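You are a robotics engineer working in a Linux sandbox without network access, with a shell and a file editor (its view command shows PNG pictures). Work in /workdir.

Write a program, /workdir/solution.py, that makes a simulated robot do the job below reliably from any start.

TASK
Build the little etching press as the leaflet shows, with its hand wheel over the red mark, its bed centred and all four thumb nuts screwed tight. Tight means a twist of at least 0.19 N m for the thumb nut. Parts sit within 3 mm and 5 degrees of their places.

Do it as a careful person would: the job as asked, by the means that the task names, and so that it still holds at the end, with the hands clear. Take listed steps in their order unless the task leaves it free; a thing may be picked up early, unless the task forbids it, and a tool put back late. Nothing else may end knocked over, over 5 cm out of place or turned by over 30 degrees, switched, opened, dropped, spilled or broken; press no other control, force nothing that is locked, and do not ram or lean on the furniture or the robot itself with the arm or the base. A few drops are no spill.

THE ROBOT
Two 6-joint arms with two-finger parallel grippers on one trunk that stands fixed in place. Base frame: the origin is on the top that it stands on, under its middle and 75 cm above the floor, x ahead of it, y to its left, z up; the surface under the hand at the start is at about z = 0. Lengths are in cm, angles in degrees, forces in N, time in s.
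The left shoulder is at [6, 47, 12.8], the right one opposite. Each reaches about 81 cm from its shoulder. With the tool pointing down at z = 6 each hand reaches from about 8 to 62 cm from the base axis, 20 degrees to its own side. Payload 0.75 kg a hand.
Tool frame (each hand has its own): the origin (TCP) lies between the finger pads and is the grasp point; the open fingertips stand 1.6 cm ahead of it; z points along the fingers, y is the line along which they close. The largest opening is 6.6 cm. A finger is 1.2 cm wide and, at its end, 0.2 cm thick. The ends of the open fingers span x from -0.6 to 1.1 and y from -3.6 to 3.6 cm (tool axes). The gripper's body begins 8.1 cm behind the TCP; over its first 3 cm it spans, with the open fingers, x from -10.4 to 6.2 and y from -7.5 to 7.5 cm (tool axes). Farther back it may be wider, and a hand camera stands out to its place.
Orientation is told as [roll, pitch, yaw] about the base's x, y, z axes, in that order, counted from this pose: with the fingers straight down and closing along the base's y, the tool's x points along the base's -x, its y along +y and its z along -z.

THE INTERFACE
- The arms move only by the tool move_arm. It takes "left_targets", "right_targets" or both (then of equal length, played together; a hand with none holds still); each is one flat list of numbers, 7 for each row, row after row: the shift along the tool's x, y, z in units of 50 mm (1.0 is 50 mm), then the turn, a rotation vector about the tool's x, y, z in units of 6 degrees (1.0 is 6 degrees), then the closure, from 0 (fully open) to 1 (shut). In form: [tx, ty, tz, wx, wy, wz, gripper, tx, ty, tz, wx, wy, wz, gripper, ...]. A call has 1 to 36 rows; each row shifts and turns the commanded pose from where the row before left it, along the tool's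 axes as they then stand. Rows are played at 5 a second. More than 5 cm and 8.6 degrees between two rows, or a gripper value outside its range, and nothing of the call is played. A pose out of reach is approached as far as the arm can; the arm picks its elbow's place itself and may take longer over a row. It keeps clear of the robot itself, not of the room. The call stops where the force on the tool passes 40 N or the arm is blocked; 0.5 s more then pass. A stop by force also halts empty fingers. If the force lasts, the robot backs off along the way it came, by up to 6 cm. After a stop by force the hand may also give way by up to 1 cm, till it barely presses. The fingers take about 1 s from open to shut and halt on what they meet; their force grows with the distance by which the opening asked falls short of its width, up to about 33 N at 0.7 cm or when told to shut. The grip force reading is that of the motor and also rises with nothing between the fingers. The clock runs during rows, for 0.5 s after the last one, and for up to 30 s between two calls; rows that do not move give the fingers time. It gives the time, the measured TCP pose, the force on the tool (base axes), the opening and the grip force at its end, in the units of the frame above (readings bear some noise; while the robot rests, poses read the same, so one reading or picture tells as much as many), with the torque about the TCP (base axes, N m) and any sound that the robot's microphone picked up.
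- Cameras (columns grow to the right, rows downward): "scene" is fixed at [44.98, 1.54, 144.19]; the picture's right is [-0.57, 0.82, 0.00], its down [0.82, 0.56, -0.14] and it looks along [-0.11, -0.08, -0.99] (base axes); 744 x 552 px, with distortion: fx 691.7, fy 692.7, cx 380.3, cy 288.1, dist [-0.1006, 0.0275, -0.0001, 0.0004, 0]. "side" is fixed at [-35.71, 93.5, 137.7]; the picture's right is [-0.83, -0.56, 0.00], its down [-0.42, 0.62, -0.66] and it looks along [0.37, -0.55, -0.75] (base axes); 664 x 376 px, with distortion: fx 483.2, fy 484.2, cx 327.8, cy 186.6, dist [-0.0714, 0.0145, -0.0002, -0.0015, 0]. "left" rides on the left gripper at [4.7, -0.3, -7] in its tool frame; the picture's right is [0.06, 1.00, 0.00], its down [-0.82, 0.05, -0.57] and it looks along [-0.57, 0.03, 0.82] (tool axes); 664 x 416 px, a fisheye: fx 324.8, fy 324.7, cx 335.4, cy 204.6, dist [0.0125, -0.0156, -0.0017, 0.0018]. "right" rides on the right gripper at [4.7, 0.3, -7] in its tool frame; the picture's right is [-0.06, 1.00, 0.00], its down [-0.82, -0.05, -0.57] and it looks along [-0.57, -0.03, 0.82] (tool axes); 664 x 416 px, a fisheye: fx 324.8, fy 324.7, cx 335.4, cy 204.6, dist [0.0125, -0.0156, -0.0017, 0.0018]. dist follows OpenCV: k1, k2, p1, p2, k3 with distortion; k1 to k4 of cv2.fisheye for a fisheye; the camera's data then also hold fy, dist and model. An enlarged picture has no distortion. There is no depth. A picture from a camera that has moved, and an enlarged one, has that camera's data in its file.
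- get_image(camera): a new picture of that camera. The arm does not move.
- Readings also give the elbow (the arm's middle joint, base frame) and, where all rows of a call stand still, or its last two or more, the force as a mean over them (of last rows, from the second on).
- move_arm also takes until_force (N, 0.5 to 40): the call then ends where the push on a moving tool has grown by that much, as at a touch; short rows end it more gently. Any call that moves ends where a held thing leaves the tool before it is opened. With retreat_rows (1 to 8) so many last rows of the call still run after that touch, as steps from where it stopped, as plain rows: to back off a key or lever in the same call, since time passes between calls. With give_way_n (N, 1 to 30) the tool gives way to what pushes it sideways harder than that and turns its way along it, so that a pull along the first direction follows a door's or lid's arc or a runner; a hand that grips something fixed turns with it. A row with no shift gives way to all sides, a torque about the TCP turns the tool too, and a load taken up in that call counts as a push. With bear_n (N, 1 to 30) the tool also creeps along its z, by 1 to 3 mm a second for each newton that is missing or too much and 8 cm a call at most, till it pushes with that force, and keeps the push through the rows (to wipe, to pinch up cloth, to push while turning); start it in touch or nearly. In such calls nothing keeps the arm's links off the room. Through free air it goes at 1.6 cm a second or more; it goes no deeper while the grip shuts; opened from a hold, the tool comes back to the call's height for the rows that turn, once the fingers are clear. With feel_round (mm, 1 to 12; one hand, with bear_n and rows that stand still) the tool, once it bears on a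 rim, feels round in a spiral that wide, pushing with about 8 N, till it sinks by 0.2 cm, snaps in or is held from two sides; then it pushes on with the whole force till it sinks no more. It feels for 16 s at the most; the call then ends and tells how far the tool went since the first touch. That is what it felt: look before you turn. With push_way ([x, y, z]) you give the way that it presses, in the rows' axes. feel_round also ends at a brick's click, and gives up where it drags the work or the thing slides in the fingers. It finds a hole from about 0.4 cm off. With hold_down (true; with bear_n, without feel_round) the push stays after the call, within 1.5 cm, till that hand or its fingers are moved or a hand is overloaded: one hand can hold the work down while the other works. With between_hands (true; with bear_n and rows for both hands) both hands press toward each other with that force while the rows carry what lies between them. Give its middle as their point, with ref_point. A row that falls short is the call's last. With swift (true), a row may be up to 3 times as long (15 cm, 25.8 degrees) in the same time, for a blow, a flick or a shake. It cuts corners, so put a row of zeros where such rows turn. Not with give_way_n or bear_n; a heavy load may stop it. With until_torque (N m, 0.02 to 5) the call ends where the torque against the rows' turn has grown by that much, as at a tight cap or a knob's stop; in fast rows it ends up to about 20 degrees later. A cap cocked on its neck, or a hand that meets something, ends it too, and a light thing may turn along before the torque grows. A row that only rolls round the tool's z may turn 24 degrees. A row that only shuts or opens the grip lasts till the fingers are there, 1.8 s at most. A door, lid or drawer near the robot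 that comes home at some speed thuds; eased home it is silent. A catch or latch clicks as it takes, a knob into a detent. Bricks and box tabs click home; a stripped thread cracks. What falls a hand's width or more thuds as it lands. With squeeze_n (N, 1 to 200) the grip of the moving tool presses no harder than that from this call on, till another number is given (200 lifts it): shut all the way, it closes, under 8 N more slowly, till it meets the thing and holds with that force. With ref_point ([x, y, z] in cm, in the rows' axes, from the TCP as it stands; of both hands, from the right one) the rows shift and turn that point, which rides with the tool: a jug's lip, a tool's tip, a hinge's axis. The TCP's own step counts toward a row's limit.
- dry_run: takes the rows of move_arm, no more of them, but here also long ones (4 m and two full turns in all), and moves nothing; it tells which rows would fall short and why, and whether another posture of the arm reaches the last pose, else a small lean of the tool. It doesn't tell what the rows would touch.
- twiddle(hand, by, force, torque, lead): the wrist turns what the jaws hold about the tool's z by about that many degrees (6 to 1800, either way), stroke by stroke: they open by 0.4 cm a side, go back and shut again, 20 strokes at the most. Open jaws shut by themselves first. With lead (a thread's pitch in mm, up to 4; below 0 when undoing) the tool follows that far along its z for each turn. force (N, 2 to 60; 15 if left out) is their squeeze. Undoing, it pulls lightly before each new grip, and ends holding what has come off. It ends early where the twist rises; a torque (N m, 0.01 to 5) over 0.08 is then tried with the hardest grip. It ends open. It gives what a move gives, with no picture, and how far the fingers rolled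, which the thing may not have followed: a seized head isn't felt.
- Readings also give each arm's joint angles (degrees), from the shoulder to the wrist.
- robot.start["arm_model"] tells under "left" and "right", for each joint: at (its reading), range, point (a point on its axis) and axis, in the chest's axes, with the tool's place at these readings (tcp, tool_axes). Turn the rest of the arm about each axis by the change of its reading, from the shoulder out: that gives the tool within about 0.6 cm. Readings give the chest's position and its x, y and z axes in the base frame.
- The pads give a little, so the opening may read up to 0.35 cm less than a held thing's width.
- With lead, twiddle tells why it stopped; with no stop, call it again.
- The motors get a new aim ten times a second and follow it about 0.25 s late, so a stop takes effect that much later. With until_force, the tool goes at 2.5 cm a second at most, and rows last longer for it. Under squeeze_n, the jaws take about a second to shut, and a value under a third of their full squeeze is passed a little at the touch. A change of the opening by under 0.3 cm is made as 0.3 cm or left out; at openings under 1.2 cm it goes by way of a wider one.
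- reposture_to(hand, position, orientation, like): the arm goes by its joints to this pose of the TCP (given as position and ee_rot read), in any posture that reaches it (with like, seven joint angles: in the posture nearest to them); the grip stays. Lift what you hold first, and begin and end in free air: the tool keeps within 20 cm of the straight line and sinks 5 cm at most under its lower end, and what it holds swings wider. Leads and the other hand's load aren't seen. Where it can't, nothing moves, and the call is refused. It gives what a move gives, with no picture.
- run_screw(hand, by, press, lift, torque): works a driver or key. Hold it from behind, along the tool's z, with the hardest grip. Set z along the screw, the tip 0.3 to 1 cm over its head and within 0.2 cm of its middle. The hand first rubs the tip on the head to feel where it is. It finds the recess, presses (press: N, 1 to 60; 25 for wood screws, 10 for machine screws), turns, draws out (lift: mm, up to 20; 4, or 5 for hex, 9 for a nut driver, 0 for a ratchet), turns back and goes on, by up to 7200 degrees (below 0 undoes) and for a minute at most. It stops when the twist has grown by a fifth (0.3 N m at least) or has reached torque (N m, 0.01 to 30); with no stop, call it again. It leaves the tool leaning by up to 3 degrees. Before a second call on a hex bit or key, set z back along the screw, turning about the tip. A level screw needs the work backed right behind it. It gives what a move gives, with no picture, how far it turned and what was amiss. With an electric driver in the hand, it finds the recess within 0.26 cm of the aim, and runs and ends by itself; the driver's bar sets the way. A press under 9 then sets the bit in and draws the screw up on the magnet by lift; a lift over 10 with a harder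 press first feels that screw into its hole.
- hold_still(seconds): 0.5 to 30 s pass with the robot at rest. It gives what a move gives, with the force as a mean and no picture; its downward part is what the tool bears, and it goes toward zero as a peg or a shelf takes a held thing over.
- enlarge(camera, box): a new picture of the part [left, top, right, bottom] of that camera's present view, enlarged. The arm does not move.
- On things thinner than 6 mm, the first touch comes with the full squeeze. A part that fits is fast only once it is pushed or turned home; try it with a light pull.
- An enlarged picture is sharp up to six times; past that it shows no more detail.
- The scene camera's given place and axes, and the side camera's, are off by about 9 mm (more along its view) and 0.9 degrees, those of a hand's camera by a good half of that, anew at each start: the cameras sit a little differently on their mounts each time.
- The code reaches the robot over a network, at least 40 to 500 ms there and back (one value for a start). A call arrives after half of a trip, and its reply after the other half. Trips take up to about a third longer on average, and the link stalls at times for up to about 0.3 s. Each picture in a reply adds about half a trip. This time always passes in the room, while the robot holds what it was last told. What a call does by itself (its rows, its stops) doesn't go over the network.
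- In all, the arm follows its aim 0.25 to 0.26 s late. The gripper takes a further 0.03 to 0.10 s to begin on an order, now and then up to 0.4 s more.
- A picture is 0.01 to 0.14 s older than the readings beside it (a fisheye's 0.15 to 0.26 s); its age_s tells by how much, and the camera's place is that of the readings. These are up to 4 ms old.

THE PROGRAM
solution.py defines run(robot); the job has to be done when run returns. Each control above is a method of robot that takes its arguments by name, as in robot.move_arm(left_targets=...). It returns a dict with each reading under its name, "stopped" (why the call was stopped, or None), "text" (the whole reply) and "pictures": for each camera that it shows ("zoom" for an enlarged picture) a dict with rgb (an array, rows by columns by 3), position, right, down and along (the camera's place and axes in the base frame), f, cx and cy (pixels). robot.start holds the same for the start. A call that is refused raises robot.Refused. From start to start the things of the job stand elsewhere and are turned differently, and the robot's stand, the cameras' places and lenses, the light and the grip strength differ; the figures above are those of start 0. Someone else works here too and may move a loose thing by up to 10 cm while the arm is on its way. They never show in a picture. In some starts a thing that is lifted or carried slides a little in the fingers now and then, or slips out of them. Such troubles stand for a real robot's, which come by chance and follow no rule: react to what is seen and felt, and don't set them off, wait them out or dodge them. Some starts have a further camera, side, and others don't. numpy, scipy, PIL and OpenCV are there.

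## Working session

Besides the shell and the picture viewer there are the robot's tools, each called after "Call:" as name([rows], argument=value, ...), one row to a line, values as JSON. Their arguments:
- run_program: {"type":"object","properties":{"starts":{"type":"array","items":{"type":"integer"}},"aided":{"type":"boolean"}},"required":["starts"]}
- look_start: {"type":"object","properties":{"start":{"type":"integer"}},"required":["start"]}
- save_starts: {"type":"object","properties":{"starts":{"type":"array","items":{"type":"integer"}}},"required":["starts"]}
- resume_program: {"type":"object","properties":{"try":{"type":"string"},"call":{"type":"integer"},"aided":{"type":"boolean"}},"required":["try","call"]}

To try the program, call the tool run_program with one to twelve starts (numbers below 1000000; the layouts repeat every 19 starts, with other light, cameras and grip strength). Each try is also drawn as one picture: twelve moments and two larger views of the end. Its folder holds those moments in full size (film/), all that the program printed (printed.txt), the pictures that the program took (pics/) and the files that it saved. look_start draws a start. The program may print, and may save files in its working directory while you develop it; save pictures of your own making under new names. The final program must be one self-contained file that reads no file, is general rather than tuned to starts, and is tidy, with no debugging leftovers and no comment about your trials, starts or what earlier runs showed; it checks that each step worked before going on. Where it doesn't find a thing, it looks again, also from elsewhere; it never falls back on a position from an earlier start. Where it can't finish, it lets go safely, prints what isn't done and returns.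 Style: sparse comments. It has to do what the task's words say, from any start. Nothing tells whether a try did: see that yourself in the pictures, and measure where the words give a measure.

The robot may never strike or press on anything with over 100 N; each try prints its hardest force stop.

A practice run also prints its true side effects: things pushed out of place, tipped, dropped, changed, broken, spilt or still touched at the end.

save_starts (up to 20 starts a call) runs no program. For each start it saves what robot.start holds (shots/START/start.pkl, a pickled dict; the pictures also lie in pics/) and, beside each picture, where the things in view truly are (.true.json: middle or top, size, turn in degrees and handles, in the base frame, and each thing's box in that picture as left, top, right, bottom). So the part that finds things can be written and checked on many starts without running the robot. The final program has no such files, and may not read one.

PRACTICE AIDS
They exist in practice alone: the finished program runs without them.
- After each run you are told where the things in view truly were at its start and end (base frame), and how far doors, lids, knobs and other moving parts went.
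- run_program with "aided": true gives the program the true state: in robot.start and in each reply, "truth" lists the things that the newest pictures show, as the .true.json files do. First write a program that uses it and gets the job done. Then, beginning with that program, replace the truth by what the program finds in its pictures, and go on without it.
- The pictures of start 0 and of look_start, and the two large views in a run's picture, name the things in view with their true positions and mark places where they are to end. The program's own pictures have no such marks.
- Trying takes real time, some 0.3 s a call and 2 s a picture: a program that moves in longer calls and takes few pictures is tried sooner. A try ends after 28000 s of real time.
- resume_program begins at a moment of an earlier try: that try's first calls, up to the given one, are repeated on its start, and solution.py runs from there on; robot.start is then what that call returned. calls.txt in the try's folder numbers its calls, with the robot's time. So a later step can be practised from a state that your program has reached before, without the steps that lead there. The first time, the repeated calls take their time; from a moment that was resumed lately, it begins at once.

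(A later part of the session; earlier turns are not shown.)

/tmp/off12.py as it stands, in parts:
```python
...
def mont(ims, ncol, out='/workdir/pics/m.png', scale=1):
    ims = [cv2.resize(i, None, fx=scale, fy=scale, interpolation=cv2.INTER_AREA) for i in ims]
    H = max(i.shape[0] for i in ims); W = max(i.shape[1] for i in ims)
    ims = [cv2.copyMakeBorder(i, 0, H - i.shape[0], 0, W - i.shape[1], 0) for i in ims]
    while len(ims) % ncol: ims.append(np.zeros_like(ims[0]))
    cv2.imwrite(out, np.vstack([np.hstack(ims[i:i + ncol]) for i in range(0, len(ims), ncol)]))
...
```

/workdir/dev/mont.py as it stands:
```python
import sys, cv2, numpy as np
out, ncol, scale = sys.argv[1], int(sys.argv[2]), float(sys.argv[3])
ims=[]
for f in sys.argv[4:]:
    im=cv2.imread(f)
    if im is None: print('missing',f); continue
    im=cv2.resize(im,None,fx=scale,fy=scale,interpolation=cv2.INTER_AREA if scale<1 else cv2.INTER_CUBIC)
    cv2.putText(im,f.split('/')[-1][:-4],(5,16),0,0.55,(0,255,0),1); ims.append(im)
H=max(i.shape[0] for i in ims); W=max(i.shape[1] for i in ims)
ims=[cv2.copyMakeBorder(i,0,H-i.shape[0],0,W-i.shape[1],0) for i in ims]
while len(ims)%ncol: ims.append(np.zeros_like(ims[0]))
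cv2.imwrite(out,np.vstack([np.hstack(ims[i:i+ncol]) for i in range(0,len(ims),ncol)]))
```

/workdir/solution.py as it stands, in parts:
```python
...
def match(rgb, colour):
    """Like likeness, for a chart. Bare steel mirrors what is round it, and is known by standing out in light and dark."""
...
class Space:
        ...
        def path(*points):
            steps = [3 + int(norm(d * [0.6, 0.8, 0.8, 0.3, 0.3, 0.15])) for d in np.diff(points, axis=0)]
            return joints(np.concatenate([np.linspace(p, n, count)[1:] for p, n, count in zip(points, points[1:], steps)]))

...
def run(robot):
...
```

View /tmp/ends.png

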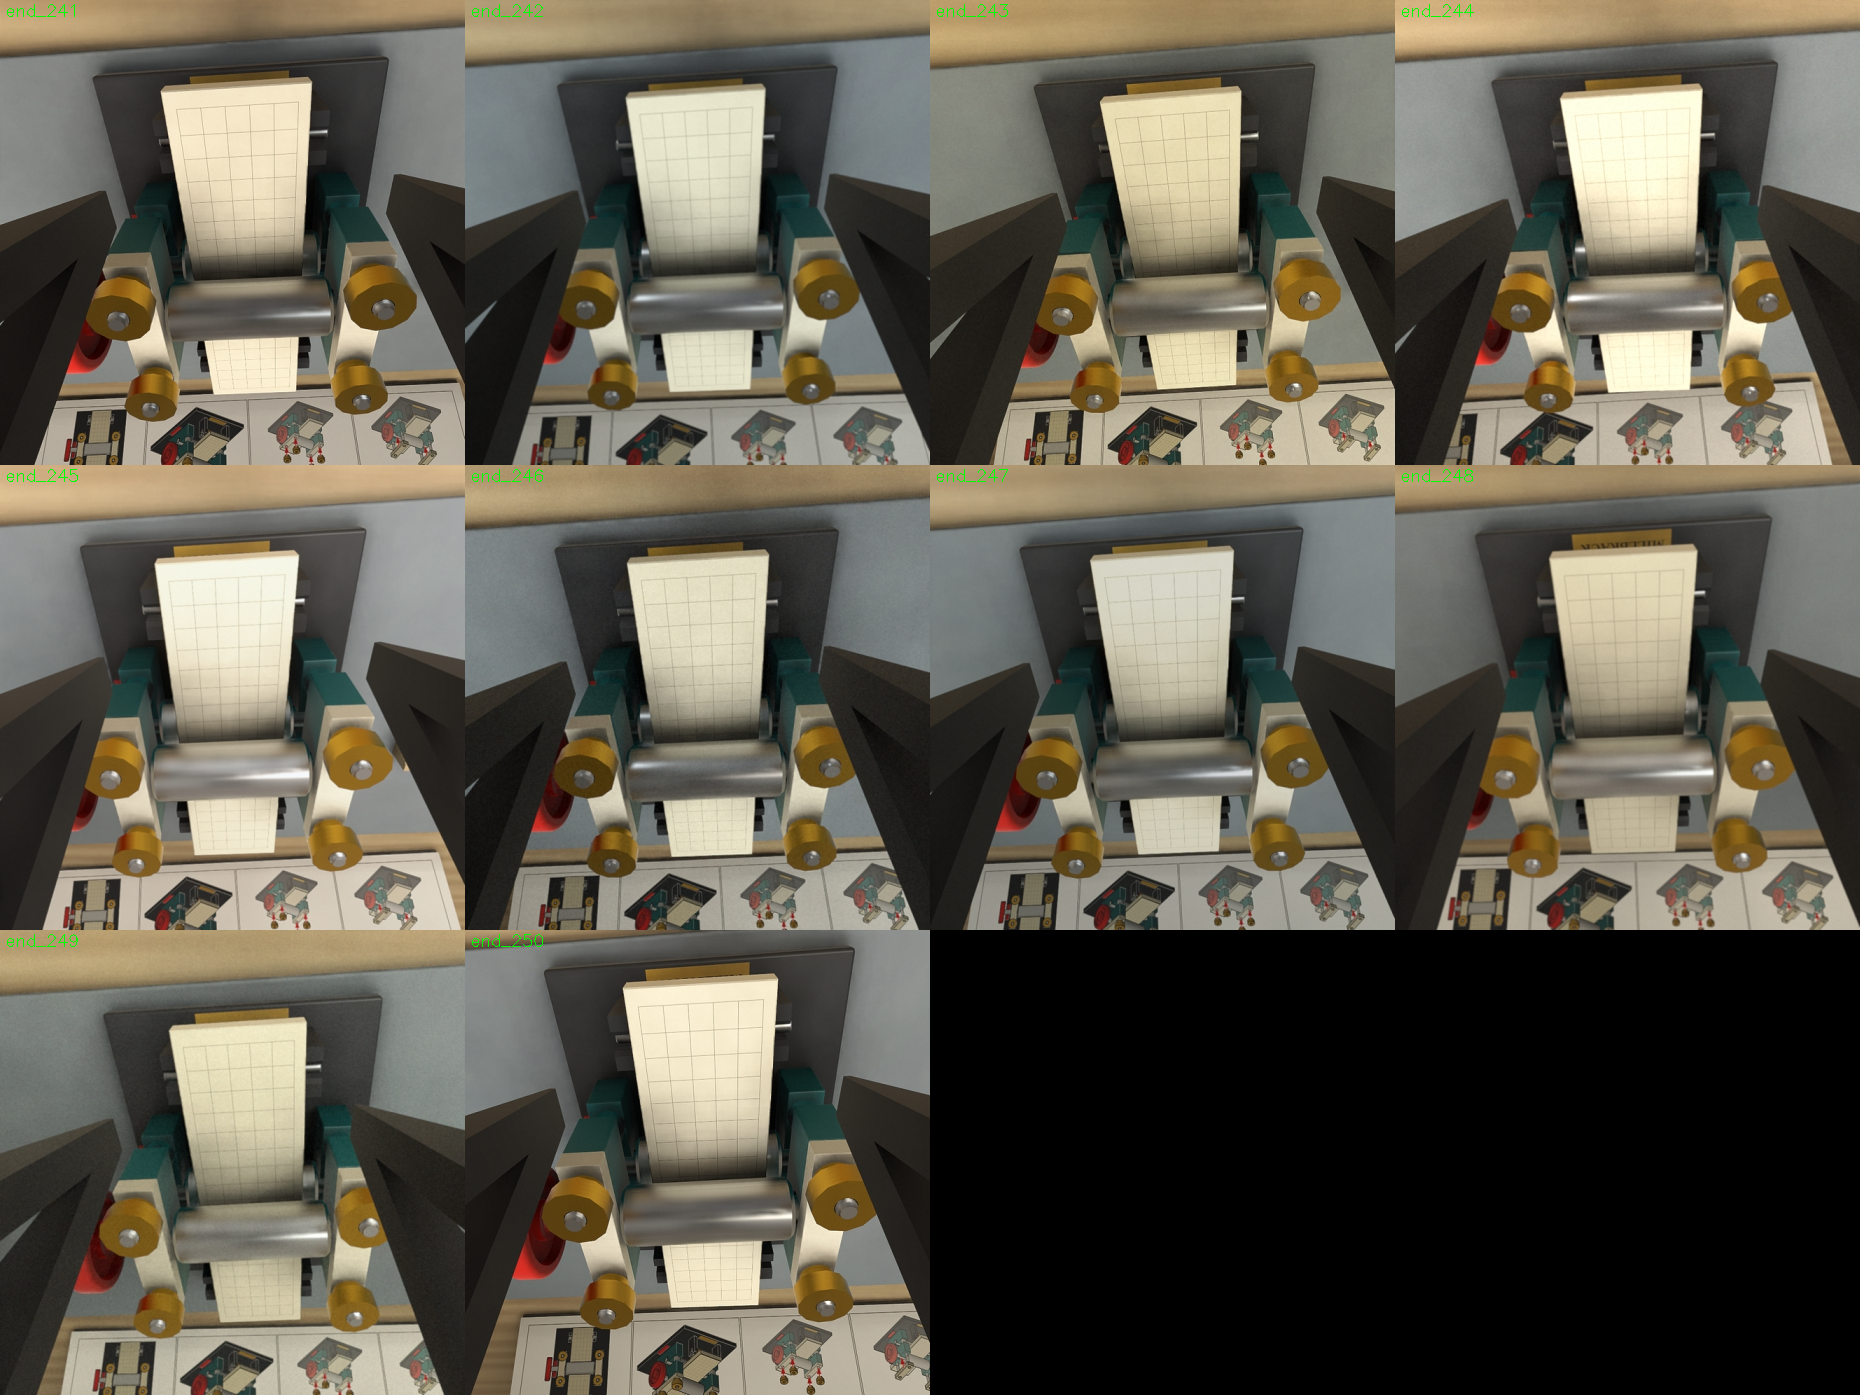

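```bash
cd /workdir; python3 - <<'E'
import glob,re,os,shutil,subprocess
fs=[]
for d in sorted(glob.glob('/workdir/runs/037_start24[1-8]')+glob.glob('/workdir/runs/038_start*')):
    L=[l.split() for l in open(d+'/calls.txt') if re.match(r'\d+ ',l)]
    c=[(float(l[1]),l[3],int(l[0])) for l in L]
    lone=[(t,k) for i,(t,n,k) in enumerate(c) if n=='get_image' and (i+1>=len(c) or c[i+1][1]!='enlarge')]
    groups=[]
    for t,k in lone:
        if groups and t-groups[-1][-1][0]<40: groups[-1].append((t,k))
        else: groups.append([(t,k)])
    pics=sorted((int(os.path.basename(f).split('_')[0]),f) for f in glob.glob(d+'/pics/*.png') if 'zoom' not in f)
    for g in groups[1:]:
        k=g[0][1]
        for n,f in [p for p in pics if p[0]<k][-4:]:
            o=f'/tmp/s{d[-3:]}_{n}.png'; shutil.copy(f,o); fs.append(o)
subprocess.run(['python3','dev/mont.py','/tmp/searches.png','4','0.55']+fs)
E
cmp solution.py runs/038_start250/solution.py && echo same
```

```text
same
```

View /tmp/searches.png

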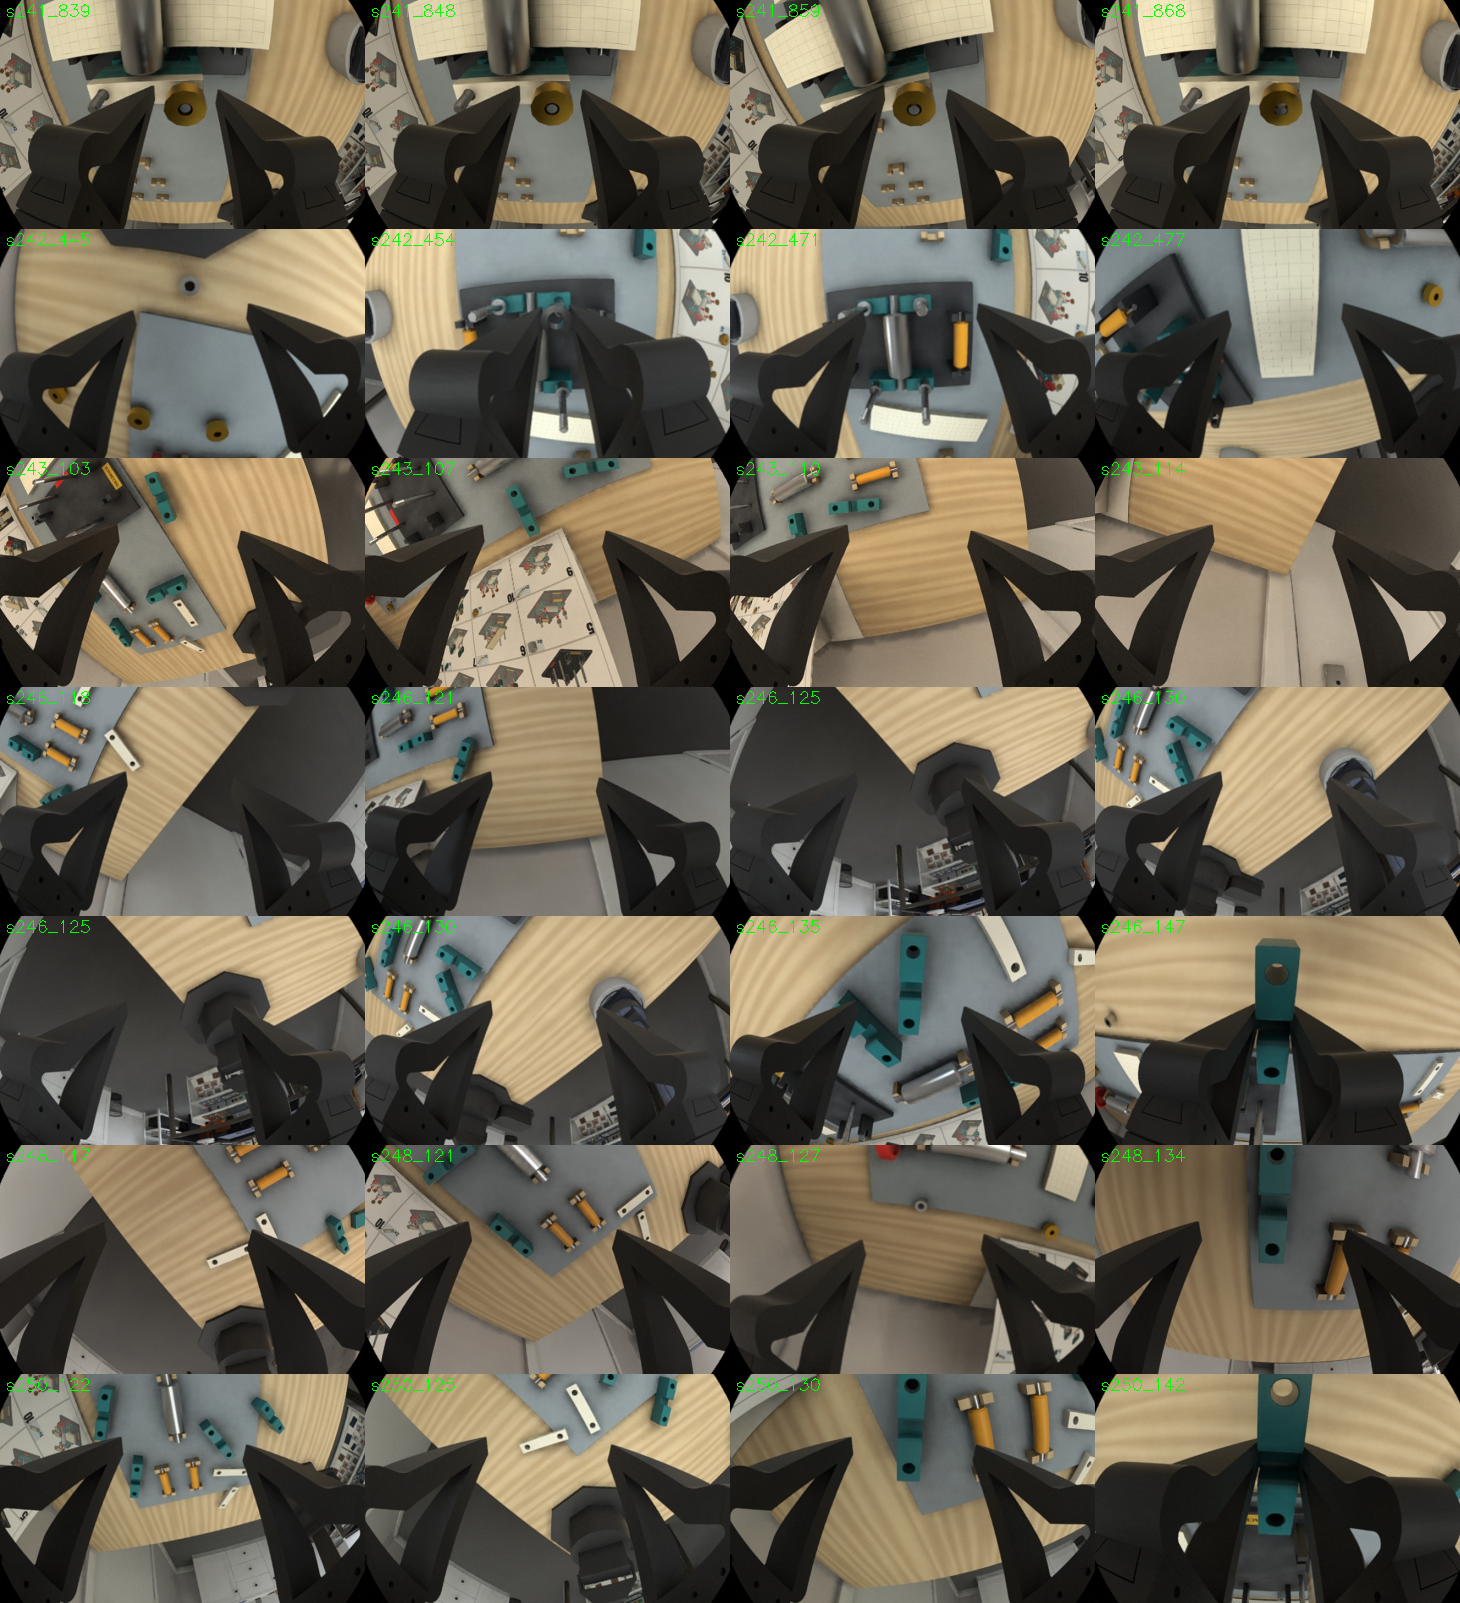

